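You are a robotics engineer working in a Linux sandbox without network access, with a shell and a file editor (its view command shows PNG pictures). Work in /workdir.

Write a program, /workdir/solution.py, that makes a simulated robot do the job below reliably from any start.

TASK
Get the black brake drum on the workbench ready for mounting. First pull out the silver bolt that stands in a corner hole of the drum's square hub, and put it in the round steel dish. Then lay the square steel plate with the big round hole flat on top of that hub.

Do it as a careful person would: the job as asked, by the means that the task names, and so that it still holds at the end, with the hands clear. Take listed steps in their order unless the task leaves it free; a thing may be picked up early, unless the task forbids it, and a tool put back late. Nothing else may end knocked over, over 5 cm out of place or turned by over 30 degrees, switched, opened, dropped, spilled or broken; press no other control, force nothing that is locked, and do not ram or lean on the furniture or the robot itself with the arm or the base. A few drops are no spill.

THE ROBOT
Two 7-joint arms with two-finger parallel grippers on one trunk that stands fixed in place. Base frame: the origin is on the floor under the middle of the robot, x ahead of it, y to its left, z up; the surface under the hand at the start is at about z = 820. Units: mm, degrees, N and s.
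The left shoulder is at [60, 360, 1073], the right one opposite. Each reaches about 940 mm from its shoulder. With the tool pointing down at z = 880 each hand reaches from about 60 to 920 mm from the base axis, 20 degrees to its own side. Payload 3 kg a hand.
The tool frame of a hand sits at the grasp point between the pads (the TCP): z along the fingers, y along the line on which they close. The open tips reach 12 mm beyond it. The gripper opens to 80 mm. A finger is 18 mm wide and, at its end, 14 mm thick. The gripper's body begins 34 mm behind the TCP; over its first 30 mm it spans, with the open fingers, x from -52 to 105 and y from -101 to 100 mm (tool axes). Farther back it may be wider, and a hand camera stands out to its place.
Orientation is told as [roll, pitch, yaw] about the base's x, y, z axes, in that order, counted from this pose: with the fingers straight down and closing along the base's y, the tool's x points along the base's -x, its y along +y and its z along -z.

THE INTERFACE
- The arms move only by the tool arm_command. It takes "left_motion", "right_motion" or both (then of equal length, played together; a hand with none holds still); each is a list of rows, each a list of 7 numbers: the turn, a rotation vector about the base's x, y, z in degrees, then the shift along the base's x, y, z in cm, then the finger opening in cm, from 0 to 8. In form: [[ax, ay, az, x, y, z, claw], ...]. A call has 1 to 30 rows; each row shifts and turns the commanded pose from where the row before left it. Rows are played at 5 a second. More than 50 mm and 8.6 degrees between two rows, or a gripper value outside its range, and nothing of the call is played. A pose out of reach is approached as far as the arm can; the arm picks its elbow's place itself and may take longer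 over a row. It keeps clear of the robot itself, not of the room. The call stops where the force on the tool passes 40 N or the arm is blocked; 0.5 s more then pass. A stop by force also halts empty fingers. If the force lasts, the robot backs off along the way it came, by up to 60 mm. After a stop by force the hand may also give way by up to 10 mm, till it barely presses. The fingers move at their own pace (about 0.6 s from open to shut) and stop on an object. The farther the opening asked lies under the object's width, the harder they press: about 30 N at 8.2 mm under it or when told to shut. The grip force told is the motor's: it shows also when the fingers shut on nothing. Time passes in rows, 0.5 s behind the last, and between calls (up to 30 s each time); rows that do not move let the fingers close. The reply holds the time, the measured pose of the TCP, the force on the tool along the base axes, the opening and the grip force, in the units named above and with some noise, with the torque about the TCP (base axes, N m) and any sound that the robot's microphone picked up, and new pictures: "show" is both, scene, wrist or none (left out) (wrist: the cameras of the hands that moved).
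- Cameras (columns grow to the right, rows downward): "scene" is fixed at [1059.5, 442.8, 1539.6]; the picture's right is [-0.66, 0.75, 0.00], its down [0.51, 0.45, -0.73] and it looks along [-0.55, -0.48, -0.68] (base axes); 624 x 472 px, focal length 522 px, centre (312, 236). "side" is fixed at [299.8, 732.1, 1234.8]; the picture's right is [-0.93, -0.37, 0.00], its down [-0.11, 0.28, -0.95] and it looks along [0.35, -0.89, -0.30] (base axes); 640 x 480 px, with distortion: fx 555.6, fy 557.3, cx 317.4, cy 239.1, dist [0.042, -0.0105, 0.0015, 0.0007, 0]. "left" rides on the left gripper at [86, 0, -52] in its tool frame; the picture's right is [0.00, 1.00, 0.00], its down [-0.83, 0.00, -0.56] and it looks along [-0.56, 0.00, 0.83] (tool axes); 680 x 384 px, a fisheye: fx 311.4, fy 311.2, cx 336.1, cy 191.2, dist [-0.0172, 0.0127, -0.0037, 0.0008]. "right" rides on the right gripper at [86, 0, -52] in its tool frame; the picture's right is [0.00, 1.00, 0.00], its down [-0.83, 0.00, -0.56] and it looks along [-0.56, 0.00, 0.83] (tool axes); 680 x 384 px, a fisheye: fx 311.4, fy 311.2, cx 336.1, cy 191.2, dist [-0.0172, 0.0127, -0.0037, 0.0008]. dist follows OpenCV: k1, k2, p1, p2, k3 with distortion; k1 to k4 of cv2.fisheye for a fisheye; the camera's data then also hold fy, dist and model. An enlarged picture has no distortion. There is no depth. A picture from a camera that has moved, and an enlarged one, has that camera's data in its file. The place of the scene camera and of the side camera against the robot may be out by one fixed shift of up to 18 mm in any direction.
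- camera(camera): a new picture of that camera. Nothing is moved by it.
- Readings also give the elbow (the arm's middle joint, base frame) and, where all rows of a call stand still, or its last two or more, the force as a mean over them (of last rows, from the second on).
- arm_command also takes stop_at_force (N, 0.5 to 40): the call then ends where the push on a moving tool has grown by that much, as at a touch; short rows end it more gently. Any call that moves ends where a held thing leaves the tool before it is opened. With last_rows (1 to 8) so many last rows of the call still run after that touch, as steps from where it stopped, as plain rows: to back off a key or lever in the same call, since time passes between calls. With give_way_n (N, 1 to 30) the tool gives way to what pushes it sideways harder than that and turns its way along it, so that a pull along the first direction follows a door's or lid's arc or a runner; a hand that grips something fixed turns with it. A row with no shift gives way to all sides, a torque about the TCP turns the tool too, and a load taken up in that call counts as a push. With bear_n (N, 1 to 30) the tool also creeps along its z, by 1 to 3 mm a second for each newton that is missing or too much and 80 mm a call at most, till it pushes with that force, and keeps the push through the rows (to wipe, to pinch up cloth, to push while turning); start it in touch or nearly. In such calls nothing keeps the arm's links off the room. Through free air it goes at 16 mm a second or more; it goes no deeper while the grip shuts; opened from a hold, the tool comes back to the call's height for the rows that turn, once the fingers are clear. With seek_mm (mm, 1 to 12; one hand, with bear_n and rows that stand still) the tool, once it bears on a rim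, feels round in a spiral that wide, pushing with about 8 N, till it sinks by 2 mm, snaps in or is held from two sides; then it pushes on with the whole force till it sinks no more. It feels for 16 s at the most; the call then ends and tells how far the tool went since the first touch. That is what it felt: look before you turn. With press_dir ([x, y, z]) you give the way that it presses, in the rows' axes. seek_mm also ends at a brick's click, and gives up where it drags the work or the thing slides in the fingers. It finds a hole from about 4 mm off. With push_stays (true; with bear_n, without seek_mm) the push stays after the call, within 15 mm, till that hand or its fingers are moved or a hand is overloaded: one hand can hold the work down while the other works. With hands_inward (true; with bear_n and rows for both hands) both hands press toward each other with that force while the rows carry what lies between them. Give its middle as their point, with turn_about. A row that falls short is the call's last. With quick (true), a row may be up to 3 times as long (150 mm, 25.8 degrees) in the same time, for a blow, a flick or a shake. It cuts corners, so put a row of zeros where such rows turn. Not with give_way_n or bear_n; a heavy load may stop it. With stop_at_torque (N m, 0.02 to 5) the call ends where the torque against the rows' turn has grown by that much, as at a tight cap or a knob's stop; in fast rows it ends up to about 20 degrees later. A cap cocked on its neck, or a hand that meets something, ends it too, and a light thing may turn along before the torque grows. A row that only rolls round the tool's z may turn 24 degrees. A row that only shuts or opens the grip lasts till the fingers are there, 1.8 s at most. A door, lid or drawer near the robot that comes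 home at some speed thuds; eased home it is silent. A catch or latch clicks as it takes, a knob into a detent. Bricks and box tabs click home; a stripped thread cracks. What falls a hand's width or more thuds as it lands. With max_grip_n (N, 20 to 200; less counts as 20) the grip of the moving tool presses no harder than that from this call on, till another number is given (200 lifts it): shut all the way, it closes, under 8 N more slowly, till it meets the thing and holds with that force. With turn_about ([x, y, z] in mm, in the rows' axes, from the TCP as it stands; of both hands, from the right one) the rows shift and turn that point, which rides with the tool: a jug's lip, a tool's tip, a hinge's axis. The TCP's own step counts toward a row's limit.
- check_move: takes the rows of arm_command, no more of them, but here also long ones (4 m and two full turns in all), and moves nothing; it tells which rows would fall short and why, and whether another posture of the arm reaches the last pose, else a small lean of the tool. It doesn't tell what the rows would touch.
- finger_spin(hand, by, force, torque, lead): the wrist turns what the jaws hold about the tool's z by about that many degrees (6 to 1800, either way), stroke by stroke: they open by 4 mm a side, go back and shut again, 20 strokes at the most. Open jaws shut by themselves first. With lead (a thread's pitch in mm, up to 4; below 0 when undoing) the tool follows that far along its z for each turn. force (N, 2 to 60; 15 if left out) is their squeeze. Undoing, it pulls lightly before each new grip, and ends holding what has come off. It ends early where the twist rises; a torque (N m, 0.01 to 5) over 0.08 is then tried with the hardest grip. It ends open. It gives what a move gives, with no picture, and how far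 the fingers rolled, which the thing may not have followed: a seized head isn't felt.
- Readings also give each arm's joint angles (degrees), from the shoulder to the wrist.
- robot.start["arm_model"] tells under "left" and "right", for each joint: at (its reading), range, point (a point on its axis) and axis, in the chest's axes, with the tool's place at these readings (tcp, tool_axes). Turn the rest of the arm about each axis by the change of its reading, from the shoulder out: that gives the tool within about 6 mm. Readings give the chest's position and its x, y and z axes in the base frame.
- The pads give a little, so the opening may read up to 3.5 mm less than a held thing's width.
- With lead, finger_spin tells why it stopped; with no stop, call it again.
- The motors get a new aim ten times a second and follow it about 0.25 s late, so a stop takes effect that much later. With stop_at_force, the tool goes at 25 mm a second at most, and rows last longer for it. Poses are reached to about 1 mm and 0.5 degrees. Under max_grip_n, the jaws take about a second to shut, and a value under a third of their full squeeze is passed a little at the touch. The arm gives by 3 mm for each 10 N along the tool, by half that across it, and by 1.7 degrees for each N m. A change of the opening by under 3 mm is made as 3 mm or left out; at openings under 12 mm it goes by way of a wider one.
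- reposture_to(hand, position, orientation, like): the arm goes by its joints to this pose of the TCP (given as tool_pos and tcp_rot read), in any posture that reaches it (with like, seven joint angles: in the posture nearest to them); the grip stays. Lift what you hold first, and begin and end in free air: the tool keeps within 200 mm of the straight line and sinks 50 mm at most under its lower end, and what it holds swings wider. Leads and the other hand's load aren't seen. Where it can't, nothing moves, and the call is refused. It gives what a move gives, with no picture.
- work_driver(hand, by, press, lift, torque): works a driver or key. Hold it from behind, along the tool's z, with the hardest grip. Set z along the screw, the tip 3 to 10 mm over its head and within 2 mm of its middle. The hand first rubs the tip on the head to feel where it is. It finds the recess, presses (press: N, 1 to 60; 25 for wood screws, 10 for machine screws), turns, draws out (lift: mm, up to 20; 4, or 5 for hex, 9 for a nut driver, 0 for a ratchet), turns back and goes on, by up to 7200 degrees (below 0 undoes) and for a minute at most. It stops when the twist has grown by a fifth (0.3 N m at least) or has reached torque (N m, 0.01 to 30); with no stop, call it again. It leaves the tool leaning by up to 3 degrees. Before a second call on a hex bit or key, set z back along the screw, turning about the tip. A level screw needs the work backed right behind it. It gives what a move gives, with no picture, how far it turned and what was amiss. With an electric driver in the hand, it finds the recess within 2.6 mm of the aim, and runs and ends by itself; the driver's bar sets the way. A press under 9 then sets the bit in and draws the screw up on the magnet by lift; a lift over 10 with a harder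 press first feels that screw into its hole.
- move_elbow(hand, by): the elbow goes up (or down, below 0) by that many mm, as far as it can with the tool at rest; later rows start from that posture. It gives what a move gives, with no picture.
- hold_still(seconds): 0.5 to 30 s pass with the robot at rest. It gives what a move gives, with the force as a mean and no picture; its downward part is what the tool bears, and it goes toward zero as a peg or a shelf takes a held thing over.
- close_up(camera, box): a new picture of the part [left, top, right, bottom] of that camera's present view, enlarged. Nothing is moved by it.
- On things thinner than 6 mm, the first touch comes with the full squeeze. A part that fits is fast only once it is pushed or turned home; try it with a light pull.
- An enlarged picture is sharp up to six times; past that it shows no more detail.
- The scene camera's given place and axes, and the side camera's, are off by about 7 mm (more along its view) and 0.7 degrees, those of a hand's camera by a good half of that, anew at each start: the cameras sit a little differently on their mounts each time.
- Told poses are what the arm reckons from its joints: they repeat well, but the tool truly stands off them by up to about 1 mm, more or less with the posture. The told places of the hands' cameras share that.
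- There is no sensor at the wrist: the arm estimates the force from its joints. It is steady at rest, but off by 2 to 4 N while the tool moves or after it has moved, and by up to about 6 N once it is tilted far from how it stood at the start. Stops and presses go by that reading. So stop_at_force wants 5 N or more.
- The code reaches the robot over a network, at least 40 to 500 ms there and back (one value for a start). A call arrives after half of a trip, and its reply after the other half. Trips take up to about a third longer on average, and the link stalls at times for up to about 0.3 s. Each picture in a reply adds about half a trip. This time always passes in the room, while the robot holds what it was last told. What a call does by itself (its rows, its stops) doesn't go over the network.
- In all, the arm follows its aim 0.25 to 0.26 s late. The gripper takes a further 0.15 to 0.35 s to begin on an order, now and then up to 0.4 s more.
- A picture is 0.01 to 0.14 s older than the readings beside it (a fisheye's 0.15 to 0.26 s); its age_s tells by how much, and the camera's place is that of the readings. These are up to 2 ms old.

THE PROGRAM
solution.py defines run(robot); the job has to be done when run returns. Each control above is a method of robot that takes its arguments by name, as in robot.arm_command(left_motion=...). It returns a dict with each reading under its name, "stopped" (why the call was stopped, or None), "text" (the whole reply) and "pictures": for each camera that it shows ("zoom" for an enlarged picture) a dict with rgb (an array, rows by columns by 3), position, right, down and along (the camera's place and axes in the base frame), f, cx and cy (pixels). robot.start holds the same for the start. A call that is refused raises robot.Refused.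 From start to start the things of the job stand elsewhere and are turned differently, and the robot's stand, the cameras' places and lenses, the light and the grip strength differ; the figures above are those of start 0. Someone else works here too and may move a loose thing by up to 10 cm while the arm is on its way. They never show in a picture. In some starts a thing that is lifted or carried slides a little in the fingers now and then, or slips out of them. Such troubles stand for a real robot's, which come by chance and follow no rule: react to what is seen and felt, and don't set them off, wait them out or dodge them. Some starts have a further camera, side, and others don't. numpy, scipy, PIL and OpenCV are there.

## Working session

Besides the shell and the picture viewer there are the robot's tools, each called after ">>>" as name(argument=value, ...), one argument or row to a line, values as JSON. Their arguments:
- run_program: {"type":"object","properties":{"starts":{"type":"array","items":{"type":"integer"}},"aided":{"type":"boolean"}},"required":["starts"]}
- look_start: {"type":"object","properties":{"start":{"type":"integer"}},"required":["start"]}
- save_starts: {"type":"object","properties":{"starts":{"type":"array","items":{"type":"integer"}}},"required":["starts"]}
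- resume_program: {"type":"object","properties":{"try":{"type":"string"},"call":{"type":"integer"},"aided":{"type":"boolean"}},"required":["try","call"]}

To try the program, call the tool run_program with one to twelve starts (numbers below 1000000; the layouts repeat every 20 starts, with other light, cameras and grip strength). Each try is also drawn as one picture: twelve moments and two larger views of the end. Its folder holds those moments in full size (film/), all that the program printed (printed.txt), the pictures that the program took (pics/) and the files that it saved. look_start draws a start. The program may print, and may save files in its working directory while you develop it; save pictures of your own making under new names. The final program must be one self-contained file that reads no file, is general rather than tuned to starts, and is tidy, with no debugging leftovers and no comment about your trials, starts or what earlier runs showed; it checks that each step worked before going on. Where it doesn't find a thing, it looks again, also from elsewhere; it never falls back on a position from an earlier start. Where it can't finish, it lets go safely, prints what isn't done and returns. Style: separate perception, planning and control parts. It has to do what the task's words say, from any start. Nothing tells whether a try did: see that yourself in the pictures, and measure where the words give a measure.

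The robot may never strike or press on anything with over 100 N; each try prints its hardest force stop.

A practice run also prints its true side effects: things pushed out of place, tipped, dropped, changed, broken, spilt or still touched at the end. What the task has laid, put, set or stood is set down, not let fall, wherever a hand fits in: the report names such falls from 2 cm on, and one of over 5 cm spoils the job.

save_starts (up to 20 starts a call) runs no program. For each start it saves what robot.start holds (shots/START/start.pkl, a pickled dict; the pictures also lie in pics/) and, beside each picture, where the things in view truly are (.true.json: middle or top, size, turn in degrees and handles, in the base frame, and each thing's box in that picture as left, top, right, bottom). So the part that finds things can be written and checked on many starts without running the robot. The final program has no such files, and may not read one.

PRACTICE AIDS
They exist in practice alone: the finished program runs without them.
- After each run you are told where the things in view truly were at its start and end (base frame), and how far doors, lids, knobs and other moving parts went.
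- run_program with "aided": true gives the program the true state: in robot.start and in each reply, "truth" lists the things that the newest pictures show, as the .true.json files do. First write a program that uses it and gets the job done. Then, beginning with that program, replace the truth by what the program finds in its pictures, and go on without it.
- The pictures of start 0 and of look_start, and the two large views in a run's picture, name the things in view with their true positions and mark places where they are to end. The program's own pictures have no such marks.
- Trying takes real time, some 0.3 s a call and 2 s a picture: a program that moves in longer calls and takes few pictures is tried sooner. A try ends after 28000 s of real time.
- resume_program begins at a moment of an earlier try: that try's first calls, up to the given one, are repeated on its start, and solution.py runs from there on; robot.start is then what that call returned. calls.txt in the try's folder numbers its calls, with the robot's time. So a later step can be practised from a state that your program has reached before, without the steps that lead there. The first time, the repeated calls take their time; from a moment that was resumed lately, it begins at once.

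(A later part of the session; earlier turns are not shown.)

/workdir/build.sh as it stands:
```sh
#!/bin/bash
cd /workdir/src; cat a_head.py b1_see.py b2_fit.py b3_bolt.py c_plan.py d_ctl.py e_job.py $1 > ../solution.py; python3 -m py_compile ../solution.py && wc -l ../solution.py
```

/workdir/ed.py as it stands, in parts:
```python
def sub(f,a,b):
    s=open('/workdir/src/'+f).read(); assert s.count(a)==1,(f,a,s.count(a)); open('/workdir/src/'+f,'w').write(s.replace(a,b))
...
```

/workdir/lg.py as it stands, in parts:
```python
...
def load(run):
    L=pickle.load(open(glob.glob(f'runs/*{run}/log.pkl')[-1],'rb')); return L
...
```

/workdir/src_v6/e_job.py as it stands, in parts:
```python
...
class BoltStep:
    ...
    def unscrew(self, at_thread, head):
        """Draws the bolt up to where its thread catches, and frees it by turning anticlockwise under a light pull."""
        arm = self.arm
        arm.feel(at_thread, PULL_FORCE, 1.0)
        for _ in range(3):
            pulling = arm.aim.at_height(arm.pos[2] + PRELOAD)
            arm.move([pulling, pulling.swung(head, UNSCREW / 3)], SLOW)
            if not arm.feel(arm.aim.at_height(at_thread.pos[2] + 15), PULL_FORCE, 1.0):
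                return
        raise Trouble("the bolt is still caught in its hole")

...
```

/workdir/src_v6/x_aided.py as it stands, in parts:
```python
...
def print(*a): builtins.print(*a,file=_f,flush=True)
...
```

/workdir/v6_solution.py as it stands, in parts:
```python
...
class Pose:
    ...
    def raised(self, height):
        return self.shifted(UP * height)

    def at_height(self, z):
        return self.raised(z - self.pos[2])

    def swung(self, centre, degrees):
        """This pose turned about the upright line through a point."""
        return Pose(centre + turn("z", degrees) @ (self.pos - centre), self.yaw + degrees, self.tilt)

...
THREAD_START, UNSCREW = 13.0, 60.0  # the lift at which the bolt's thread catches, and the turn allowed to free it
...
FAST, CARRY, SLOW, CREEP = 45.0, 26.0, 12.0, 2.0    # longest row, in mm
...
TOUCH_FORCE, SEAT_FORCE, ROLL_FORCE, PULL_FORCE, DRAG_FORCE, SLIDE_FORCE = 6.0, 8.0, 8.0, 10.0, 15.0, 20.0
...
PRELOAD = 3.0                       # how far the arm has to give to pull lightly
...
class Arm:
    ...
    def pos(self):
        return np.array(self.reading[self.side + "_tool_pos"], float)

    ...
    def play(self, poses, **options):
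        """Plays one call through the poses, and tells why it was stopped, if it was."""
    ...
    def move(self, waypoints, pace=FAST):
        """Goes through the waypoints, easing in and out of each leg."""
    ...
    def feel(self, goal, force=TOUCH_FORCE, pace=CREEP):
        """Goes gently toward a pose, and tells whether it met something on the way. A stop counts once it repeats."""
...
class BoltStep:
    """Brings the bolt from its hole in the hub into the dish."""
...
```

View /workdir/runs/051_start111/film.png

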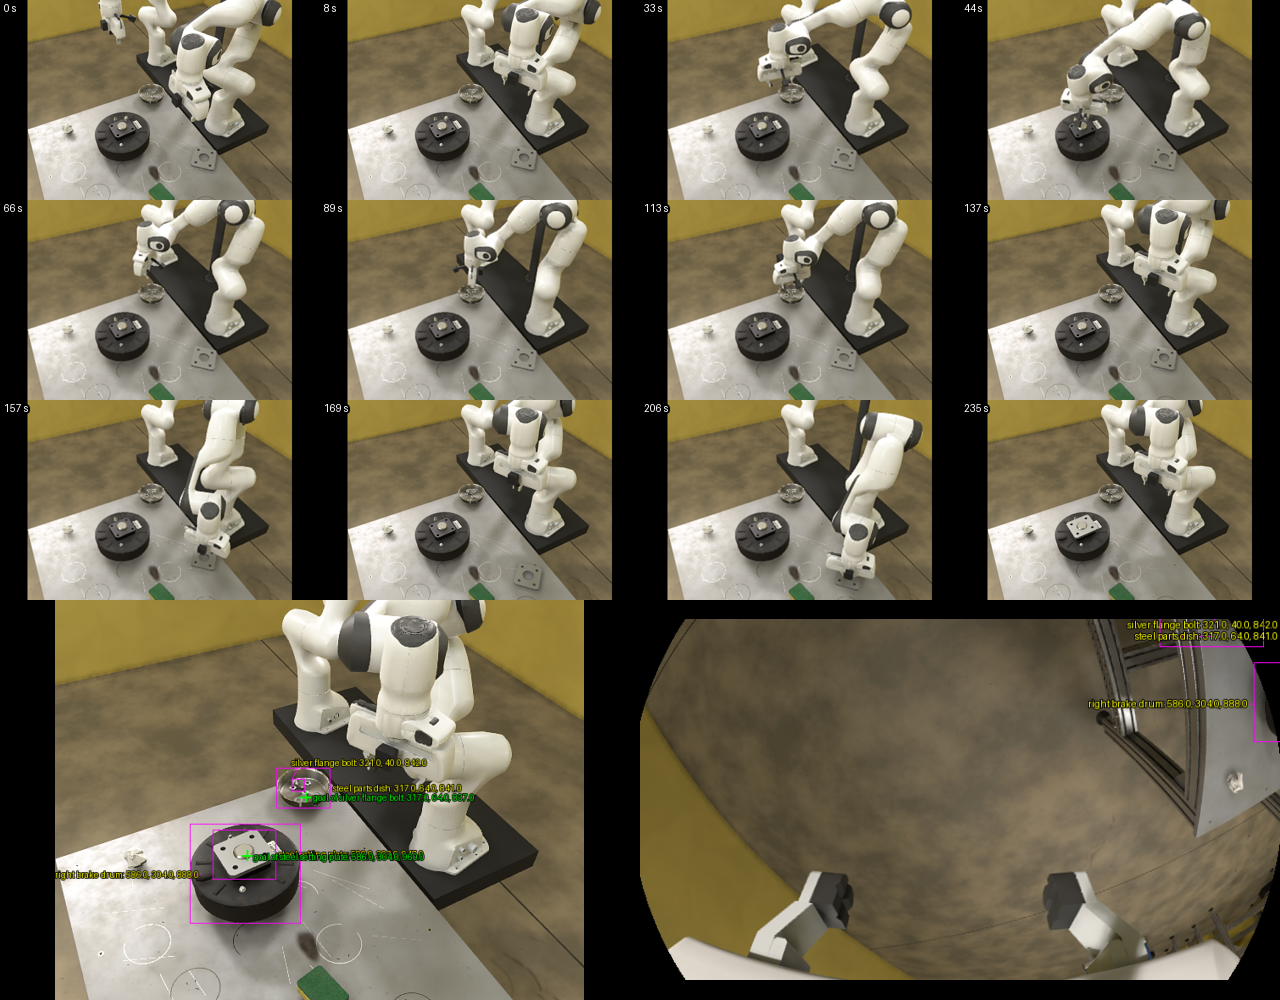

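```bash
cd /workdir && python3 - <<'E'
import pickle,glob,numpy as np
for f in sorted(glob.glob('/workdir/runs/04[9]_*/log.pkl')):
    L=pickle.load(open(f,'rb'))
    k=next(i for i,(n,kw,r) in enumerate(L) if kw.get('stop_at_force')==10.0)
    print(f.split('/')[-2])
    for i in range(k-1,k+7):
        n,kw,r=L[i]
        if n!='arm_command': continue
        side='left' if 'left_motion' in kw else 'right'
        rows=np.array(kw[side+'_motion'])
        print('  ',i,len(rows),rows.sum(0)[2].round(0),(rows.sum(0)[5]*10).round(1),'z',r[side+'_tool_pos'][2],'w',r[side+'_width'],'F',r[side+'_wrist_force'],'tilt',r[side+'_tcp_rot'][1],(r['stopped'] or '')[11:90].replace('the force on the tool passed its limit','').replace('hand',''))
E
python3 - <<'E'
import pickle
L=pickle.load(open('/workdir/runs/049_start63/log.pkl','rb'))
print(L[38][2]['text'])
E
```

```text
049_start63
   37 1 0.0 0.0 z 966.4 w 15.4 F [1.2, -2.4, -0.1] tilt -19.8 
   38 13 0.0 13.0 z 977.2 w 15.4 F [-0.2, -2.1, -0.6] tilt -19.9 row 11 (right ):  at 40 N (the readin
   39 3 0.0 2.1 z 977.2 w 15.4 F [-3.6, -3.0, -2.3] tilt -19.7 
   40 1 0.0 0.9 z 977.2 w 15.4 F [-2.9, -2.6, -3.9] tilt -19.6 
   41 10 20.0 0.0 z 979.7 w 15.4 F [1.1, -2.8, -3.1] tilt -20.1 
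   42 15 0.0 14.1 z 993.3 w 15.4 F [0.9, -2.5, -4.2] tilt -20.1 
   43 4 0.0 27.0 z 1019.6 w 15.4 F [1.0, -3.0, -3.7] tilt -20.1 
   44 19 -16.0 -52.3 z 967.4 w 35.2 F [-0.6, -1.0, -1.0] tilt 0.0 
049_start66
   37 1 0.0 0.0 z 966.2 w 16.0 F [0.7, -0.7, 0.6] tilt -19.9 
   38 13 0.0 13.0 z 977.9 w 14.1 F [-3.1, -0.1, 4.3] tilt -19.9 row 11 (left ):  at 40 N (the reading
   39 2 0.0 1.3 z 977.9 w 14.1 F [-6.6, -0.1, 3.1] tilt -19.8 
   40 1 0.0 1.7 z 977.9 w 14.1 F [-5.4, -0.3, -0.6] tilt -19.7 
   41 10 20.0 0.0 z 978.1 w 15.7 F [-0.8, -3.5, -3.3] tilt -20.1 
   42 14 0.0 13.3 z 992.2 w 14.1 F [-0.7, -0.6, -0.8] tilt -20.1 
   43 4 0.0 27.1 z 1019.0 w 14.1 F [-0.1, -0.6, -0.6] tilt -20.1 
   44 19 -16.0 -52.3 z 966.8 w 34.2 F [-0.4, -1.4, 0.5] tilt -0.1 
049_start67
   38 1 0.0 0.0 z 967.2 w 15.7 F [0.2, 0.8, -0.4] tilt -19.7 
   39 13 0.0 12.4 z 978.5 w 15.7 F [-0.6, 0.6, 0.6] tilt -19.7 row 10 (right ): the force on the tool changed by as much as was asked; the
   40 2 0.0 1.3 z 978.5 w 15.7 F [0.1, 0.9, -1.1] tilt -19.7 
   41 1 0.0 1.7 z 978.6 w 15.7 F [0.0, 1.7, -6.1] tilt -19.7 
   42 10 20.0 0.0 z 979.9 w 15.4 F [0.2, 0.4, -0.8] tilt -20.1 
   43 14 0.0 13.3 z 993.7 w 15.4 F [0.2, 1.8, -1.7] tilt -20.1 
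   44 4 0.0 26.5 z 1020.4 w 15.4 F [-0.1, 0.9, -1.0] tilt -20.1 
   45 19 74.0 -52.3 z 967.9 w 35.5 F [-0.2, 0.0, -1.2] tilt 0.1 
049_start71
   37 1 0.0 0.0 z 966.5 w 13.9 F [0.3, -0.1, -0.4] tilt -10.0 
   38 13 0.0 13.0 z 977.2 w 14.0 F [-3.2, 0.1, 0.9] tilt -9.9 row 10 (left ):  at 40 N (the reading
   39 3 0.0 2.0 z 977.2 w 14.0 F [-0.8, 0.7, -3.3] tilt -9.9 
   40 1 0.0 1.0 z 977.2 w 14.0 F [0.0, 0.8, -5.5] tilt -9.9 
   41 10 20.0 0.0 z 977.3 w 15.5 F [0.5, 1.9, -4.5] tilt -9.9 
   42 14 0.0 14.0 z 992.5 w 14.0 F [0.7, 1.5, -4.9] tilt -9.9 
   43 4 0.0 26.4 z 1019.1 w 14.0 F [-1.1, -0.9, -2.1] tilt -9.9 
   44 19 57.0 -51.6 z 967.6 w 34.0 F [0.1, -0.3, -1.4] tilt -0.1 
049_start75
   37 1 0.0 0.0 z 966.1 w 14.0 F [1.7, -0.6, 1.3] tilt -20.1 
   38 13 0.0 13.0 z 977.9 w 13.9 F [1.4, 0.5, 2.1] tilt -20.1 row 11 (right ): the force on the tool changed by as much as was asked; the
   39 2 0.0 1.4 z 977.9 w 13.9 F [5.3, 1.9, 0.2] tilt -20.2 
   40 1 0.0 1.6 z 977.9 w 13.9 F [5.9, 2.4, -2.9] tilt -20.1 
   41 10 20.0 0.0 z 980.4 w 14.0 F [0.5, -0.4, 0.0] tilt -19.8 
   42 14 0.0 13.4 z 994.3 w 14.0 F [1.1, -1.8, -0.4] tilt -19.8 
   43 4 0.0 27.0 z 1020.7 w 14.0 F [0.4, -0.8, -0.7] tilt -19.8 
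   44 19 34.0 -52.3 z 968.4 w 34.0 F [1.7, -1.0, 0.6] tilt 0.1 
049_start76
   37 1 0.0 0.0 z 966.6 w 14.0 F [1.9, -1.7, 1.4] tilt -20.2 
   38 13 0.0 13.0 z 977.9 w 13.9 F [2.5, -2.8, 1.2] tilt -20.2 row 10 (right ): the force on the tool changed by as much as was asked; the
   39 2 0.0 1.4 z 977.9 w 13.9 F [4.5, 1.1, -2.1] tilt -20.2 
   40 1 0.0 1.6 z 978.1 w 13.9 F [3.3, 0.5, -1.9] tilt -20.2 
   41 10 20.0 0.0 z 979.7 w 14.0 F [2.5, -1.6, -0.2] tilt -19.9 
   42 14 0.0 13.4 z 994.9 w 14.0 F [1.4, -2.4, -0.9] tilt -19.9 
   43 4 0.0 27.0 z 1021.1 w 14.0 F [0.7, -2.2, -1.2] tilt -19.9 
   44 19 -13.0 -52.3 z 969.2 w 34.0 F [1.5, 0.0, -0.3] tilt 0.1 
049_start78
   37 1 0.0 0.0 z 966.7 w 15.8 F [0.7, -0.5, -0.6] tilt -20.1 
   38 13 0.0 13.0 z 979.2 w 15.8 F [1.5, -0.4, -0.9] tilt -20.1 row 11 (right ): the force on the tool changed by as much as was asked; the
   39 1 0.0 0.4 z 979.2 w 15.8 F [5.1, -0.1, -1.5] tilt -19.9 
   40 1 0.0 2.6 z 979.2 w 15.8 F [5.7, 0.1, -4.4] tilt -19.8 
   41 10 20.0 0.0 z 981.6 w 15.8 F [1.8, 0.4, 1.2] tilt -19.8 
   42 13 0.0 12.4 z 994.9 w 15.8 F [3.9, 0.1, -0.4] tilt -19.8 
   43 4 0.0 26.7 z 1021.6 w 15.8 F [2.8, -0.3, -1.4] tilt -19.8 
   44 19 71.0 -52.3 z 969.4 w 35.6 F [1.1, 1.2, -0.2] tilt 0.2 
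049_start79
   38 1 0.0 0.0 z 966.3 w 14.1 F [1.5, 1.5, -0.4] tilt -20.0 
   39 14 0.0 13.0 z 978.4 w 14.1 F [0.5, 0.0, 1.9] tilt -20.0 row 12 (right ): the force on the tool changed by as much as was asked; the
   40 2 0.0 1.0 z 978.4 w 14.1 F [3.1, -0.7, 0.1] tilt -20.1 
   41 1 0.0 2.0 z 978.4 w 14.1 F [3.7, -0.2, -3.2] tilt -20.1 
   42 10 20.0 0.0 z 979.9 w 13.9 F [0.1, -0.2, -1.2] tilt -20.1 
   43 13 0.0 13.0 z 987.6 w 0.0 F [1.1, 0.4, -1.0] tilt -20.1 row 8 (right ): the held thing left the tool; the commanded pose is now the
   44 7 0.0 6.8 z 994.8 w 0.0 F [2.0, 1.7, -0.9] tilt -20.1 
   45 4 0.0 26.9 z 1021.3 w 0.0 F [1.0, 0.8, -0.9] tilt -20.1 
049_start81
   37 1 0.0 0.0 z 965.8 w 15.8 F [0.6, -0.7, 2.4] tilt -19.7 
   38 13 0.0 13.0 z 978.5 w 15.5 F [0.5, -0.8, 4.1] tilt -19.7 row 10 (right ): the force on the tool changed by as much as was asked; the
   39 1 0.0 0.8 z 978.5 w 15.5 F [6.0, -1.8, 1.8] tilt -20.3 
   40 1 0.0 2.2 z 978.5 w 15.5 F [6.4, -1.5, -1.1] tilt -20.3 
   41 10 20.0 0.0 z 980.3 w 15.1 F [4.1, -0.1, 1.4] tilt -20.2 
   42 13 0.0 12.8 z 993.7 w 15.1 F [-0.9, -1.2, 0.9] tilt -20.1 
   43 4 0.0 27.0 z 1020.7 w 15.1 F [-1.5, -1.3, 0.7] tilt -20.1 
   44 19 62.0 -52.3 z 968.2 w 34.9 F [-0.9, -0.8, 2.0] tilt -0.3 
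049_start82
   38 1 0.0 0.0 z 966.4 w 13.9 F [0.5, 4.5, -1.2] tilt -20.0 
   39 14 0.0 13.1 z 978.1 w 13.9 F [1.5, 3.4, 2.0] tilt -20.0 row 11 (right ): the force on the tool changed by as much as was asked; the
   40 2 0.0 1.6 z 978.1 w 13.9 F [4.8, 2.6, -1.2] tilt -20.0 
   41 1 0.0 1.4 z 978.1 w 13.9 F [5.1, 3.0, -2.9] tilt -20.0 
   42 10 20.0 0.0 z 980.0 w 13.9 F [0.8, 4.4, -0.6] tilt -20.2 row 9 (right ):  at 40 N (the reading
   43 1 0.0 0.0 z 980.0 w 13.9 F [0.5, 4.7, -0.6] tilt -20.2 
   44 1 0.0 0.0 z 980.0 w 24.9 F [0.7, 4.2, -0.3] tilt -20.2 
   45 7 0.0 55.0 z 1034.7 w 24.9 F [0.5, 5.2, -2.2] tilt -20.2 
049_start85
   37 1 0.0 0.0 z 966.0 w 13.9 F [-0.7, -0.3, 2.1] tilt -19.9 
   38 13 0.0 13.0 z 977.6 w 13.9 F [0.6, -0.6, 1.5] tilt -19.9 row 10 (right ): the force on the tool changed by as much as was asked; the
   39 2 0.0 1.8 z 977.6 w 13.9 F [-1.0, -2.3, -2.1] tilt -19.8 
   40 1 0.0 1.2 z 978.1 w 13.9 F [-1.9, -3.4, -0.3] tilt -19.9 
   41 10 20.0 0.0 z 980.1 w 13.9 F [-0.2, 0.4, -0.7] tilt -20.3 
   42 14 0.0 13.8 z 993.6 w 13.9 F [-0.5, 0.0, -1.9] tilt -20.3 
   43 4 0.0 26.9 z 1021.1 w 13.9 F [0.5, -0.3, 0.0] tilt -20.3 
   44 19 28.0 -52.3 z 968.0 w 33.6 F [-0.3, 1.2, 1.1] tilt -0.3 
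049_start88
   37 1 0.0 0.0 z 966.5 w 14.0 F [0.2, 0.1, 1.1] tilt -19.9 
   38 13 0.0 13.0 z 978.7 w 13.8 F [-4.2, -1.6, 0.4] tilt -19.8 row 10 (right ):  at 40 N (the readin
   39 2 0.0 0.9 z 978.8 w 13.8 F [-3.8, -1.5, -1.2] tilt -19.8 
   40 1 0.0 2.2 z 978.8 w 13.8 F [-3.8, -0.6, -4.6] tilt -19.9 
   41 10 20.0 0.0 z 978.9 w 15.2 F [-4.3, -2.3, -2.8] tilt -19.8 
   42 13 0.0 12.8 z 992.7 w 13.8 F [-0.3, -0.1, -3.9] tilt -19.9 
   43 4 0.0 26.7 z 1020.1 w 13.8 F [0.7, 0.9, -2.4] tilt -19.9 
   44 19 63.0 -52.3 z 967.4 w 33.8 F [2.2, -0.1, -0.2] tilt -0.2 
time: 68.4
left_tool_pos: [340.5, 490.7, 1222.6]
left_tcp_rot: [-0.1, 0.0, 25.1]
left_wrist_force: [1.7, -0.5, -0.5]
left_ft_torque: [0.15, -0.11, -0.14]
left_width: 80.0
left_grip_force: 0.0
left_joint angles: [-11.0, -45.6, -9.2, 135.9, -6.5, 89.3, 7.7]
left_elbow: [-108.0, 340.9, 1351.9]
right_tool_pos: [719.7, 98.7, 977.2]
right_tcp_rot: [-0.2, -19.9, 4.5]
right_wrist_force: [-0.2, -2.1, -0.6]
right_ft_torque: [0.17, 0.03, 0.04]
right_width: 15.4
right_grip_force: 39.8
right_joint angles: [36.2, 44.0, 0.5, 72.0, -14.6, 48.0, 40.2]
right_elbow: [285.0, -195.0, 1242.9]
right joints allow a turn about the tool's z of: [100.0, -260.0]
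chest position: [-0.2, 0.3, 1073.0]
chest axes: [[1.0, 0.0, 0.0], [0.0, 1.0, 0.0], [0.0, 0.0, 1.0]]
stops so far: 1, the hardest at 40 N
stopped in row 11 (right hand): the force on the tool passed its limit at 40 N (the readings are from after the stop); the commanded pose is now the measured one
```

```bash
cd /workdir && cat > src/x_slow.py <<'E'

def _unscrew(self, at_thread, head):
    arm = self.arm
    n0 = len(arm.robot.log)
    arm.feel(at_thread.raised(-4.5), PULL_FORCE, 1.0)
    arm.feel(at_thread, PULL_FORCE, 0.3)
    for _ in range(3):
        pulling = arm.aim.at_height(arm.pos[2] + PRELOAD)
        arm.move([pulling, pulling.swung(head, UNSCREW / 3)], SLOW)
        if not arm.feel(arm.aim.at_height(at_thread.pos[2] + 15), PULL_FORCE, 1.0):
            break
    print([(r[arm.side + '_tool_pos'][2], '40' if '40 N' in (r['stopped'] or '') else 's' if r['stopped'] else '-') for n, kw, r in arm.robot.log[n0:]])
    raise SystemExit
BoltStep.unscrew = _unscrew
_r2 = run
def run(robot):
    try: _r2(robot)
    except SystemExit: pass
E
./build.sh "x_slow.py x_dev.py"
```

```text
1998 ../solution.py
```

>>> run_program(
  starts=[111,112,114,117,120,124,125,126],
  aided=true,
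)

```text
start 111: the program ran to its end; ended at 61 s after 43 calls; force stops 0; side effects: drum right bolt1 is still touched; picture: runs/052_start111/film.png
truly, at the start (base frame, mm): silver flange bolt middle [551.0, 269.0, 939.0], turned -87.0 degrees; steel parts dish middle [317.0, 64.0, 841.0], turned 7.0 degrees; steel setting plate middle [295.0, 550.0, 825.0], turned -44.0 degrees; right brake drum middle [586.0, 304.0, 888.0], turned -87.0 degrees; sponge middle [560.0, 630.0, 836.0]; nut middle [338.0, 40.0, 838.0], turned 42.0 degrees; washer middle [346.0, 91.0, 835.0], turned 2.0 degrees; nut middle [317.0, 76.0, 838.0], turned 72.0 degrees; nut middle [293.0, 43.0, 838.0], turned 12.0 degrees
truly, at the end (base frame, mm): silver flange bolt middle [551.0, 270.0, 968.0], turned -50.0 degrees; steel parts dish middle [317.0, 64.0, 841.0], turned 7.0 degrees; steel setting plate middle [295.0, 550.0, 825.0], turned -44.0 degrees; right brake drum middle [586.0, 304.0, 888.0], turned -87.0 degrees; washer middle [346.0, 91.0, 835.0], turned 2.0 degrees; crumpled paper ball middle [801.0, 98.0, 846.0], turned -90.0 degrees; nut middle [317.0, 76.0, 838.0], turned 72.0 degrees; nut middle [338.0, 40.0, 838.0], turned 42.0 degrees; washer middle [288.0, 91.0, 835.0], turned 2.0 degrees; nut middle [293.0, 43.0, 838.0], turned 12.0 degrees; sponge middle [560.0, 630.0, 836.0]
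[43 61s] [(973.9, '-'), (977.9, 's'), (977.9, '-'), (980.2, '-'), (980.2, '-'), (994.1, '-')]

start 112: the program ran to its end; ended at 80 s after 47 calls; force stops 0; side effects: drum right bolt1 is still touched; picture: runs/052_start112/film.png
truly, at the start (base frame, mm): silver flange bolt middle [697.0, -85.0, 939.0], turned -166.0 degrees; steel parts dish middle [451.0, -344.0, 841.0], turned 99.0 degrees; steel setting plate middle [559.0, 365.0, 825.0], turned 43.0 degrees; right brake drum middle [738.0, -113.0, 888.0], turned -166.0 degrees; nut middle [475.0, -322.0, 838.0], turned 134.0 degrees; nut middle [473.0, -368.0, 838.0], turned 104.0 degrees; washer middle [423.0, -316.0, 835.0], turned 94.0 degrees; nut middle [439.0, -345.0, 838.0], turned 164.0 degrees; washer middle [425.0, -374.0, 835.0], turned 94.0 degrees; sponge middle [710.0, 230.0, 836.0]
truly, at the end (base frame, mm): silver flange bolt middle [698.0, -84.0, 968.0], turned -148.0 degrees; steel parts dish middle [451.0, -344.0, 841.0], turned 99.0 degrees; steel setting plate middle [559.0, 365.0, 825.0], turned 43.0 degrees; right brake drum middle [738.0, -113.0, 888.0], turned -166.0 degrees; sponge middle [710.0, 230.0, 836.0]; nut middle [475.0, -322.0, 838.0], turned 134.0 degrees; crumpled paper ball middle [951.0, -302.0, 846.0], turned -90.0 degrees; washer middle [423.0, -316.0, 835.0], turned 94.0 degrees; nut middle [473.0, -368.0, 838.0], turned 104.0 degrees; nut middle [439.0, -345.0, 838.0], turned 164.0 degrees; washer middle [425.0, -374.0, 835.0], turned 94.0 degrees
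[47 80s] [(974.0, '-'), (978.1, 's'), (978.1, '-'), (978.1, '-'), (978.1, '-'), (978.1, 's'), (978.1, 's'), (978.1, '-'), (981.6, '-'), (994.4, '-')]

start 114: the program ran to its end; ended at 67 s after 44 calls; force stops 0; side effects: drum right bolt1 is still touched; picture: runs/052_start114/film.png
truly, at the start (base frame, mm): silver flange bolt middle [655.0, -207.0, 939.0], turned -43.0 degrees; steel parts dish middle [414.0, 1.0, 841.0], turned 123.0 degrees; steel setting plate middle [868.0, 416.0, 825.0], turned 122.0 degrees; right brake drum middle [656.0, -158.0, 888.0], turned -43.0 degrees; crumpled paper ball middle [671.0, -461.0, 846.0], turned -135.0 degrees; nut middle [443.0, -12.0, 838.0], turned 128.0 degrees; washer middle [402.0, -37.0, 835.0], turned 118.0 degrees; nut middle [403.0, -5.0, 838.0], turned -172.0 degrees; nut middle [426.0, 30.0, 838.0], turned 158.0 degrees
truly, at the end (base frame, mm): silver flange bolt middle [654.0, -207.0, 966.0], turned -27.0 degrees; steel parts dish middle [414.0, 1.0, 841.0], turned 123.0 degrees; steel setting plate middle [868.0, 416.0, 825.0], turned 122.0 degrees; right brake drum middle [655.0, -158.0, 888.0], turned -43.0 degrees; crumpled paper ball middle [671.0, -461.0, 846.0], turned -135.0 degrees; nut middle [443.0, -12.0, 838.0], turned 128.0 degrees; washer middle [402.0, -37.0, 835.0], turned 118.0 degrees; nut middle [403.0, -5.0, 838.0], turned -172.0 degrees; nut middle [426.0, 30.0, 838.0], turned 158.0 degrees; washer middle [377.0, 15.0, 835.0], turned 118.0 degrees; sponge middle [877.0, 85.0, 836.0]
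[44 67s] [(978.3, 's'), (978.3, '-'), (978.3, '-'), (978.3, '-'), (980.2, '-'), (992.9, '-')]

start 117: the program ran to its end; ended at 79 s after 43 calls; force stops 0; side effects: drum right bolt1 is still touched; picture: runs/052_start117/film.png
truly, at the start (base frame, mm): silver flange bolt middle [526.0, 434.0, 939.0], turned 99.0 degrees; steel parts dish middle [444.0, 72.0, 841.0], turned -44.0 degrees; steel setting plate middle [333.0, 736.0, 825.0], turned -166.0 degrees; right brake drum middle [495.0, 396.0, 888.0], turned 99.0 degrees; washer middle [483.0, 66.0, 835.0], turned -49.0 degrees; nut middle [453.0, 80.0, 838.0], turned 21.0 degrees; washer middle [447.0, 111.0, 835.0], turned -49.0 degrees; nut middle [438.0, 41.0, 838.0], turned -9.0 degrees; nut middle [413.0, 78.0, 838.0], turned -39.0 degrees; crumpled paper ball middle [801.0, 98.0, 846.0], turned -90.0 degrees
truly, at the end (base frame, mm): silver flange bolt middle [523.0, 434.0, 968.0], turned 120.0 degrees; steel parts dish middle [444.0, 72.0, 841.0], turned -44.0 degrees; steel setting plate middle [333.0, 736.0, 825.0], turned -166.0 degrees; right brake drum middle [495.0, 396.0, 888.0], turned 99.0 degrees; sponge middle [560.0, 630.0, 836.0]; washer middle [447.0, 111.0, 835.0], turned -49.0 degrees; yellow flange bolt middle [612.0, 765.0, 840.0], turned 21.0 degrees; nut middle [453.0, 80.0, 838.0], turned 21.0 degrees; yellow flange bolt middle [600.0, 800.0, 840.0], turned -16.0 degrees; washer middle [483.0, 66.0, 835.0], turned -49.0 degrees; nut middle [413.0, 78.0, 838.0], turned -39.0 degrees; nut middle [438.0, 41.0, 838.0], turned -9.0 degrees; yellow flange bolt middle [612.0, 835.0, 840.0], turned -53.0 degrees
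[43 79s] [(978.0, 's'), (978.0, '-'), (978.9, '-'), (981.2, '-'), (981.2, '-'), (994.1, '-')]

start 120: the program ran to its end; ended at 65 s after 43 calls; force stops 1, the hardest at 40 N; side effects: drum right bolt1 is still touched; picture: runs/052_start120/film.png
truly, at the start (base frame, mm): silver flange bolt middle [743.0, 17.0, 939.0], turned -135.0 degrees; steel parts dish middle [587.0, -180.0, 841.0], turned -91.0 degrees; steel setting plate middle [706.0, 215.0, 825.0], turned -34.0 degrees; right brake drum middle [792.0, 14.0, 888.0], turned -135.0 degrees; nut middle [560.0, -197.0, 838.0], turned -56.0 degrees; washer middle [610.0, -212.0, 835.0], turned -96.0 degrees; nut middle [599.0, -181.0, 838.0], turned -26.0 degrees; nut middle [570.0, -153.0, 838.0], turned -86.0 degrees; washer middle [618.0, -155.0, 835.0], turned -96.0 degrees; crumpled paper ball middle [742.0, -391.0, 846.0], turned -135.0 degrees
truly, at the end (base frame, mm): silver flange bolt middle [744.0, 18.0, 967.0], turned -128.0 degrees; steel parts dish middle [587.0, -180.0, 841.0], turned -91.0 degrees; steel setting plate middle [706.0, 215.0, 825.0], turned -34.0 degrees; right brake drum middle [792.0, 14.0, 888.0], turned -135.0 degrees; washer middle [618.0, -155.0, 835.0], turned -96.0 degrees; nut middle [570.0, -153.0, 838.0], turned -86.0 degrees; nut middle [599.0, -181.0, 838.0], turned -26.0 degrees; sponge middle [948.0, 156.0, 836.0]; washer middle [610.0, -212.0, 835.0], turned -96.0 degrees; nut middle [560.0, -197.0, 838.0], turned -56.0 degrees; yellow flange bolt middle [1080.0, 214.0, 840.0], turned -24.0 degrees; crumpled paper ball middle [742.0, -391.0, 846.0], turned -135.0 degrees
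[43 65s] [(974.0, '-'), (978.0, '40'), (978.0, '-'), (978.0, '-'), (980.3, '-'), (993.0, '-')]

start 124: the program ran to its end; ended at 77 s after 43 calls; force stops 0; side effects: none; picture: runs/052_start124/film.png
truly, at the start (base frame, mm): silver flange bolt middle [710.0, -153.0, 939.0], turned -50.0 degrees; steel parts dish middle [394.0, -18.0, 841.0], turned 133.0 degrees; steel setting plate middle [897.0, 306.0, 825.0], turned -118.0 degrees; right brake drum middle [718.0, -104.0, 888.0], turned -50.0 degrees; nut middle [401.0, 13.0, 838.0], turned 168.0 degrees; washer middle [389.0, -57.0, 835.0], turned 128.0 degrees; nut middle [425.0, -25.0, 838.0], turned 138.0 degrees; nut middle [384.0, -25.0, 838.0], turned -162.0 degrees; washer middle [355.0, -10.0, 835.0], turned 128.0 degrees
truly, at the end (base frame, mm): silver flange bolt middle [711.0, -151.0, 939.0], turned -38.0 degrees; steel parts dish middle [394.0, -18.0, 841.0], turned 133.0 degrees; steel setting plate middle [897.0, 306.0, 825.0], turned -118.0 degrees; right brake drum middle [718.0, -104.0, 888.0], turned -50.0 degrees; crumpled paper ball middle [706.0, -426.0, 846.0], turned -135.0 degrees; nut middle [425.0, -25.0, 838.0], turned 138.0 degrees; washer middle [389.0, -57.0, 835.0], turned 128.0 degrees; sponge middle [912.0, 120.0, 836.0]; nut middle [384.0, -25.0, 838.0], turned -162.0 degrees; nut middle [401.0, 13.0, 838.0], turned 168.0 degrees; washer middle [355.0, -10.0, 835.0], turned 128.0 degrees
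[43 77s] [(974.5, 's'), (974.7, '-'), (978.7, '-'), (982.6, '-'), (981.2, '-'), (995.0, '-')]

start 125: the program ran to its end; ended at 209 s after 114 calls; force stops 2, the hardest at 40 N; side effects: drum right bolt1 is still touched; picture: runs/052_start125/film.png
truly, at the start (base frame, mm): silver flange bolt middle [711.0, -111.0, 939.0], turned -138.0 degrees; steel parts dish middle [532.0, 21.0, 841.0], turned 123.0 degrees; steel setting plate middle [842.0, 377.0, 825.0], turned 160.0 degrees; right brake drum middle [759.0, -116.0, 888.0], turned -137.0 degrees; washer middle [520.0, -17.0, 835.0], turned 118.0 degrees; nut middle [561.0, 9.0, 838.0], turned 128.0 degrees; nut middle [521.0, 16.0, 838.0], turned -172.0 degrees; nut middle [544.0, 51.0, 838.0], turned 158.0 degrees; washer middle [495.0, 35.0, 835.0], turned 118.0 degrees
truly, at the end (base frame, mm): silver flange bolt middle [711.0, -110.0, 966.0], turned -107.0 degrees; steel parts dish middle [532.0, 21.0, 841.0], turned 123.0 degrees; steel setting plate middle [842.0, 377.0, 825.0], turned 160.0 degrees; right brake drum middle [759.0, -116.0, 888.0], turned -138.0 degrees; nut middle [561.0, 9.0, 838.0], turned 128.0 degrees; washer middle [520.0, -17.0, 835.0], turned 118.0 degrees; nut middle [521.0, 16.0, 838.0], turned -172.0 degrees; nut middle [544.0, 51.0, 838.0], turned 158.0 degrees; washer middle [495.0, 35.0, 835.0], turned 118.0 degrees; sponge middle [912.0, 120.0, 836.0]; crumpled paper ball middle [706.0, -426.0, 846.0], turned -135.0 degrees
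[42 75s] Trouble: the right arm was stopped (stopped in row 8 (right hand): the force on the tool passed its limit at 40 N (the readings are from after the stop)).
[114 209s] [(979.2, '-'), (979.3, '-'), (982.3, '-'), (982.0, '-'), (993.6, '-')]

start 126: the program ran to its end; ended at 71 s after 43 calls; force stops 0; side effects: drum right bolt1 is still touched; picture: runs/052_start126/film.png
truly, at the start (base frame, mm): silver flange bolt middle [669.0, 321.0, 939.0], turned 1.0 degrees; steel parts dish middle [552.0, 111.0, 841.0], turned -149.0 degrees; steel setting plate middle [367.0, 502.0, 825.0], turned 23.0 degrees; right brake drum middle [636.0, 357.0, 888.0], turned 1.0 degrees; nut middle [523.0, 125.0, 838.0], turned -114.0 degrees; washer middle [537.0, 74.0, 835.0], turned -154.0 degrees; nut middle [557.0, 100.0, 838.0], turned -84.0 degrees; nut middle [566.0, 140.0, 838.0], turned -144.0 degrees; washer middle [590.0, 98.0, 835.0], turned -154.0 degrees
truly, at the end (base frame, mm): silver flange bolt middle [668.0, 320.0, 967.0], turned 20.0 degrees; steel parts dish middle [552.0, 111.0, 841.0], turned -149.0 degrees; steel setting plate middle [367.0, 502.0, 825.0], turned 23.0 degrees; right brake drum middle [637.0, 356.0, 888.0], turned 1.0 degrees; nut middle [566.0, 140.0, 838.0], turned -144.0 degrees; washer middle [590.0, 98.0, 835.0], turned -154.0 degrees; nut middle [523.0, 125.0, 838.0], turned -114.0 degrees; nut middle [557.0, 100.0, 838.0], turned -84.0 degrees; crumpled paper ball middle [801.0, 98.0, 846.0], turned -90.0 degrees; washer middle [537.0, 74.0, 835.0], turned -154.0 degrees; sponge middle [560.0, 630.0, 836.0]
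[43 71s] [(977.8, 's'), (977.8, '-'), (977.9, '-'), (980.9, '-'), (980.1, '-'), (993.0, '-')]
```

```bash
cd /workdir && python3 - <<'E'
from ed import *
sub('e_job.py','''        arm.feel(at_thread, PULL_FORCE, 1.0)
        for _ in range(3):
            pulling = arm.aim.at_height(arm.pos[2] + PRELOAD)
            arm.move([pulling, pulling.swung(head, UNSCREW / 3)], SLOW)
''','''        arm.feel(at_thread, PULL_FORCE, 0.25)
        for _ in range(3):
            pulling = arm.aim.at_height(arm.pos[2] + PRELOAD)
            arm.play([pulling.swung(head, UNSCREW / 3 * share) for share in (0, 0, *np.linspace(0, 1, 15))])
''')
E
cat > src/x_slow.py <<'E'

_un = BoltStep.unscrew
def _unscrew(self, at_thread, head):
    arm = self.arm
    n0 = len(arm.robot.log)
    _un(self, at_thread, head)
    print(' '.join('%.0f%s' % (r[arm.side + '_tool_pos'][2], '!' if '40 N' in (r['stopped'] or '') else 's' if r['stopped'] else '') for n, kw, r in arm.robot.log[n0:]), arm.width)
    raise SystemExit
BoltStep.unscrew = _unscrew
_r2 = run
def run(robot):
    try: _r2(robot)
    except SystemExit: pass
E
./build.sh "x_slow.py x_dev.py"
```

```text
1993 ../solution.py
```

>>> run_program(
  starts=[111,112,114,117,120,124,125,126],
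  aided=true,
)

```text
start 111: the program ran to its end; ended at 69 s after 42 calls; force stops 1, the hardest at 40 N; side effects: drum right bolt1 is still touched; picture: runs/053_start111/film.png
truly, at the start (base frame, mm): silver flange bolt middle [551.0, 269.0, 939.0], turned -87.0 degrees; steel parts dish middle [317.0, 64.0, 841.0], turned 7.0 degrees; steel setting plate middle [295.0, 550.0, 825.0], turned -44.0 degrees; right brake drum middle [586.0, 304.0, 888.0], turned -87.0 degrees; sponge middle [560.0, 630.0, 836.0]; nut middle [338.0, 40.0, 838.0], turned 42.0 degrees; washer middle [346.0, 91.0, 835.0], turned 2.0 degrees; nut middle [317.0, 76.0, 838.0], turned 72.0 degrees; nut middle [293.0, 43.0, 838.0], turned 12.0 degrees
truly, at the end (base frame, mm): silver flange bolt middle [553.0, 270.0, 969.0], turned -51.0 degrees; steel parts dish middle [317.0, 64.0, 841.0], turned 7.0 degrees; steel setting plate middle [295.0, 550.0, 825.0], turned -44.0 degrees; right brake drum middle [586.0, 304.0, 888.0], turned -87.0 degrees; washer middle [346.0, 91.0, 835.0], turned 2.0 degrees; crumpled paper ball middle [801.0, 98.0, 846.0], turned -90.0 degrees; nut middle [317.0, 76.0, 838.0], turned 72.0 degrees; nut middle [338.0, 40.0, 838.0], turned 42.0 degrees; washer middle [288.0, 91.0, 835.0], turned 2.0 degrees; nut middle [293.0, 43.0, 838.0], turned 12.0 degrees; sponge middle [560.0, 630.0, 836.0]
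[42 69s] 972 977! 977 979 994 14.1

start 112: the program ran to its end; ended at 78 s after 42 calls; force stops 0; side effects: drum right bolt1 is still touched; picture: runs/053_start112/film.png
truly, at the start (base frame, mm): silver flange bolt middle [697.0, -85.0, 939.0], turned -166.0 degrees; steel parts dish middle [451.0, -344.0, 841.0], turned 99.0 degrees; steel setting plate middle [559.0, 365.0, 825.0], turned 43.0 degrees; right brake drum middle [738.0, -113.0, 888.0], turned -166.0 degrees; nut middle [475.0, -322.0, 838.0], turned 134.0 degrees; nut middle [473.0, -368.0, 838.0], turned 104.0 degrees; washer middle [423.0, -316.0, 835.0], turned 94.0 degrees; nut middle [439.0, -345.0, 838.0], turned 164.0 degrees; washer middle [425.0, -374.0, 835.0], turned 94.0 degrees; sponge middle [710.0, 230.0, 836.0]
truly, at the end (base frame, mm): silver flange bolt middle [698.0, -86.0, 966.0], turned -166.0 degrees; steel parts dish middle [451.0, -344.0, 841.0], turned 99.0 degrees; steel setting plate middle [559.0, 365.0, 825.0], turned 43.0 degrees; right brake drum middle [738.0, -113.0, 888.0], turned -166.0 degrees; sponge middle [710.0, 230.0, 836.0]; nut middle [475.0, -322.0, 838.0], turned 134.0 degrees; crumpled paper ball middle [951.0, -302.0, 846.0], turned -90.0 degrees; washer middle [423.0, -316.0, 835.0], turned 94.0 degrees; nut middle [473.0, -368.0, 838.0], turned 104.0 degrees; nut middle [439.0, -345.0, 838.0], turned 164.0 degrees; washer middle [425.0, -374.0, 835.0], turned 94.0 degrees
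[42 78s] 972 979s 979 981 993 13.8

start 114: the program ran to its end; ended at 71 s after 42 calls; force stops 0; side effects: drum right bolt1 is still touched; picture: runs/053_start114/film.png
truly, at the start (base frame, mm): silver flange bolt middle [655.0, -207.0, 939.0], turned -43.0 degrees; steel parts dish middle [414.0, 1.0, 841.0], turned 123.0 degrees; steel setting plate middle [868.0, 416.0, 825.0], turned 122.0 degrees; right brake drum middle [656.0, -158.0, 888.0], turned -43.0 degrees; crumpled paper ball middle [671.0, -461.0, 846.0], turned -135.0 degrees; nut middle [443.0, -12.0, 838.0], turned 128.0 degrees; washer middle [402.0, -37.0, 835.0], turned 118.0 degrees; nut middle [403.0, -5.0, 838.0], turned -172.0 degrees; nut middle [426.0, 30.0, 838.0], turned 158.0 degrees
truly, at the end (base frame, mm): silver flange bolt middle [654.0, -206.0, 966.0], turned -26.0 degrees; steel parts dish middle [414.0, 1.0, 841.0], turned 123.0 degrees; steel setting plate middle [868.0, 416.0, 825.0], turned 122.0 degrees; right brake drum middle [655.0, -158.0, 888.0], turned -43.0 degrees; crumpled paper ball middle [671.0, -461.0, 846.0], turned -135.0 degrees; nut middle [443.0, -12.0, 838.0], turned 128.0 degrees; washer middle [402.0, -37.0, 835.0], turned 118.0 degrees; nut middle [403.0, -5.0, 838.0], turned -172.0 degrees; nut middle [426.0, 30.0, 838.0], turned 158.0 degrees; washer middle [377.0, 15.0, 835.0], turned 118.0 degrees; sponge middle [877.0, 85.0, 836.0]
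[42 71s] 972 978s 978 980 993 14.3

start 117: the program ran to its end; ended at 85 s after 43 calls; force stops 1, the hardest at 40 N; side effects: drum right bolt1 is still touched; picture: runs/053_start117/film.png
truly, at the start (base frame, mm): silver flange bolt middle [526.0, 434.0, 939.0], turned 99.0 degrees; steel parts dish middle [444.0, 72.0, 841.0], turned -44.0 degrees; steel setting plate middle [333.0, 736.0, 825.0], turned -166.0 degrees; right brake drum middle [495.0, 396.0, 888.0], turned 99.0 degrees; washer middle [483.0, 66.0, 835.0], turned -49.0 degrees; nut middle [453.0, 80.0, 838.0], turned 21.0 degrees; washer middle [447.0, 111.0, 835.0], turned -49.0 degrees; nut middle [438.0, 41.0, 838.0], turned -9.0 degrees; nut middle [413.0, 78.0, 838.0], turned -39.0 degrees; crumpled paper ball middle [801.0, 98.0, 846.0], turned -90.0 degrees
truly, at the end (base frame, mm): silver flange bolt middle [525.0, 435.0, 967.0], turned 91.0 degrees; steel parts dish middle [444.0, 72.0, 841.0], turned -44.0 degrees; steel setting plate middle [333.0, 736.0, 825.0], turned -166.0 degrees; right brake drum middle [494.0, 397.0, 888.0], turned 101.0 degrees; sponge middle [560.0, 630.0, 836.0]; washer middle [447.0, 111.0, 835.0], turned -49.0 degrees; yellow flange bolt middle [612.0, 765.0, 840.0], turned 21.0 degrees; nut middle [453.0, 80.0, 838.0], turned 21.0 degrees; yellow flange bolt middle [600.0, 800.0, 840.0], turned -16.0 degrees; washer middle [483.0, 66.0, 835.0], turned -49.0 degrees; nut middle [413.0, 78.0, 838.0], turned -39.0 degrees; nut middle [438.0, 41.0, 838.0], turned -9.0 degrees; yellow flange bolt middle [612.0, 835.0, 840.0], turned -53.0 degrees
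[43 85s] 972 979s 979 981 981! 995 14.0

start 120: the program ran to its end; ended at 71 s after 42 calls; force stops 0; side effects: drum right bolt1 is still touched; picture: runs/053_start120/film.png
truly, at the start (base frame, mm): silver flange bolt middle [743.0, 17.0, 939.0], turned -135.0 degrees; steel parts dish middle [587.0, -180.0, 841.0], turned -91.0 degrees; steel setting plate middle [706.0, 215.0, 825.0], turned -34.0 degrees; right brake drum middle [792.0, 14.0, 888.0], turned -135.0 degrees; nut middle [560.0, -197.0, 838.0], turned -56.0 degrees; washer middle [610.0, -212.0, 835.0], turned -96.0 degrees; nut middle [599.0, -181.0, 838.0], turned -26.0 degrees; nut middle [570.0, -153.0, 838.0], turned -86.0 degrees; washer middle [618.0, -155.0, 835.0], turned -96.0 degrees; crumpled paper ball middle [742.0, -391.0, 846.0], turned -135.0 degrees
truly, at the end (base frame, mm): silver flange bolt middle [744.0, 17.0, 966.0], turned -127.0 degrees; steel parts dish middle [587.0, -180.0, 841.0], turned -91.0 degrees; steel setting plate middle [706.0, 215.0, 825.0], turned -34.0 degrees; right brake drum middle [792.0, 14.0, 888.0], turned -135.0 degrees; washer middle [618.0, -155.0, 835.0], turned -96.0 degrees; nut middle [570.0, -153.0, 838.0], turned -86.0 degrees; nut middle [599.0, -181.0, 838.0], turned -26.0 degrees; sponge middle [948.0, 156.0, 836.0]; washer middle [610.0, -212.0, 835.0], turned -96.0 degrees; nut middle [560.0, -197.0, 838.0], turned -56.0 degrees; yellow flange bolt middle [1080.0, 214.0, 840.0], turned -24.0 degrees; crumpled paper ball middle [742.0, -391.0, 846.0], turned -135.0 degrees
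[42 71s] 972 978s 978 980 993 13.9

start 124: the program ran to its end; ended at 83 s after 42 calls; force stops 0; side effects: drum right bolt1 is still touched; picture: runs/053_start124/film.png
truly, at the start (base frame, mm): silver flange bolt middle [710.0, -153.0, 939.0], turned -50.0 degrees; steel parts dish middle [394.0, -18.0, 841.0], turned 133.0 degrees; steel setting plate middle [897.0, 306.0, 825.0], turned -118.0 degrees; right brake drum middle [718.0, -104.0, 888.0], turned -50.0 degrees; nut middle [401.0, 13.0, 838.0], turned 168.0 degrees; washer middle [389.0, -57.0, 835.0], turned 128.0 degrees; nut middle [425.0, -25.0, 838.0], turned 138.0 degrees; nut middle [384.0, -25.0, 838.0], turned -162.0 degrees; washer middle [355.0, -10.0, 835.0], turned 128.0 degrees
truly, at the end (base frame, mm): silver flange bolt middle [712.0, -152.0, 968.0], turned -22.0 degrees; steel parts dish middle [394.0, -18.0, 841.0], turned 133.0 degrees; steel setting plate middle [897.0, 306.0, 825.0], turned -118.0 degrees; right brake drum middle [718.0, -104.0, 888.0], turned -49.0 degrees; crumpled paper ball middle [706.0, -426.0, 846.0], turned -135.0 degrees; nut middle [425.0, -25.0, 838.0], turned 138.0 degrees; washer middle [389.0, -57.0, 835.0], turned 128.0 degrees; sponge middle [912.0, 120.0, 836.0]; nut middle [384.0, -25.0, 838.0], turned -162.0 degrees; nut middle [401.0, 13.0, 838.0], turned 168.0 degrees; washer middle [355.0, -10.0, 835.0], turned 128.0 degrees
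[42 82s] 972 978s 978 979 994 13.9

start 125: the program ran to its end; ended at 86 s after 42 calls; force stops 1, the hardest at 40 N; side effects: drum right bolt1 is still touched; picture: runs/053_start125/film.png
truly, at the start (base frame, mm): silver flange bolt middle [711.0, -111.0, 939.0], turned -138.0 degrees; steel parts dish middle [532.0, 21.0, 841.0], turned 123.0 degrees; steel setting plate middle [842.0, 377.0, 825.0], turned 160.0 degrees; right brake drum middle [759.0, -116.0, 888.0], turned -137.0 degrees; washer middle [520.0, -17.0, 835.0], turned 118.0 degrees; nut middle [561.0, 9.0, 838.0], turned 128.0 degrees; nut middle [521.0, 16.0, 838.0], turned -172.0 degrees; nut middle [544.0, 51.0, 838.0], turned 158.0 degrees; washer middle [495.0, 35.0, 835.0], turned 118.0 degrees
truly, at the end (base frame, mm): silver flange bolt middle [712.0, -111.0, 967.0], turned -108.0 degrees; steel parts dish middle [532.0, 21.0, 841.0], turned 123.0 degrees; steel setting plate middle [842.0, 377.0, 825.0], turned 160.0 degrees; right brake drum middle [759.0, -116.0, 888.0], turned -137.0 degrees; nut middle [561.0, 9.0, 838.0], turned 128.0 degrees; washer middle [520.0, -17.0, 835.0], turned 118.0 degrees; nut middle [521.0, 16.0, 838.0], turned -172.0 degrees; nut middle [544.0, 51.0, 838.0], turned 158.0 degrees; washer middle [495.0, 35.0, 835.0], turned 118.0 degrees; sponge middle [912.0, 120.0, 836.0]; crumpled paper ball middle [706.0, -426.0, 846.0], turned -135.0 degrees
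[42 86s] 973 979! 979 982 994 14.0

start 126: the program ran to its end; ended at 75 s after 42 calls; force stops 0; side effects: drum right bolt1 is still touched; picture: runs/053_start126/film.png
truly, at the start (base frame, mm): silver flange bolt middle [669.0, 321.0, 939.0], turned 1.0 degrees; steel parts dish middle [552.0, 111.0, 841.0], turned -149.0 degrees; steel setting plate middle [367.0, 502.0, 825.0], turned 23.0 degrees; right brake drum middle [636.0, 357.0, 888.0], turned 1.0 degrees; nut middle [523.0, 125.0, 838.0], turned -114.0 degrees; washer middle [537.0, 74.0, 835.0], turned -154.0 degrees; nut middle [557.0, 100.0, 838.0], turned -84.0 degrees; nut middle [566.0, 140.0, 838.0], turned -144.0 degrees; washer middle [590.0, 98.0, 835.0], turned -154.0 degrees
truly, at the end (base frame, mm): silver flange bolt middle [669.0, 319.0, 968.0], turned 24.0 degrees; steel parts dish middle [552.0, 111.0, 841.0], turned -149.0 degrees; steel setting plate middle [367.0, 502.0, 825.0], turned 23.0 degrees; right brake drum middle [637.0, 356.0, 888.0], turned 1.0 degrees; nut middle [566.0, 140.0, 838.0], turned -144.0 degrees; washer middle [590.0, 98.0, 835.0], turned -154.0 degrees; nut middle [523.0, 125.0, 838.0], turned -114.0 degrees; nut middle [557.0, 100.0, 838.0], turned -84.0 degrees; crumpled paper ball middle [801.0, 98.0, 846.0], turned -90.0 degrees; washer middle [537.0, 74.0, 835.0], turned -154.0 degrees; sponge middle [560.0, 630.0, 836.0]
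[42 75s] 972 978s 978 980 994 15.5
```

```bash
cd /workdir && ./build.sh && awk 'length>120' solution.py; grep -n "print(" solution.py; grep -n -i -E "truth|pickle|open\(|start [0-9]|trial|debug|earlier run" solution.py
```

```text
1952 ../solution.py
1609:            return print("The bolt lies in the dish, and is left there.")
1938:            print(f"Trouble: {trouble}.")
1948:        print(f"Not done: {step.goal}.")
1952:        print(f"The hands are not parked: {trouble}.")
```

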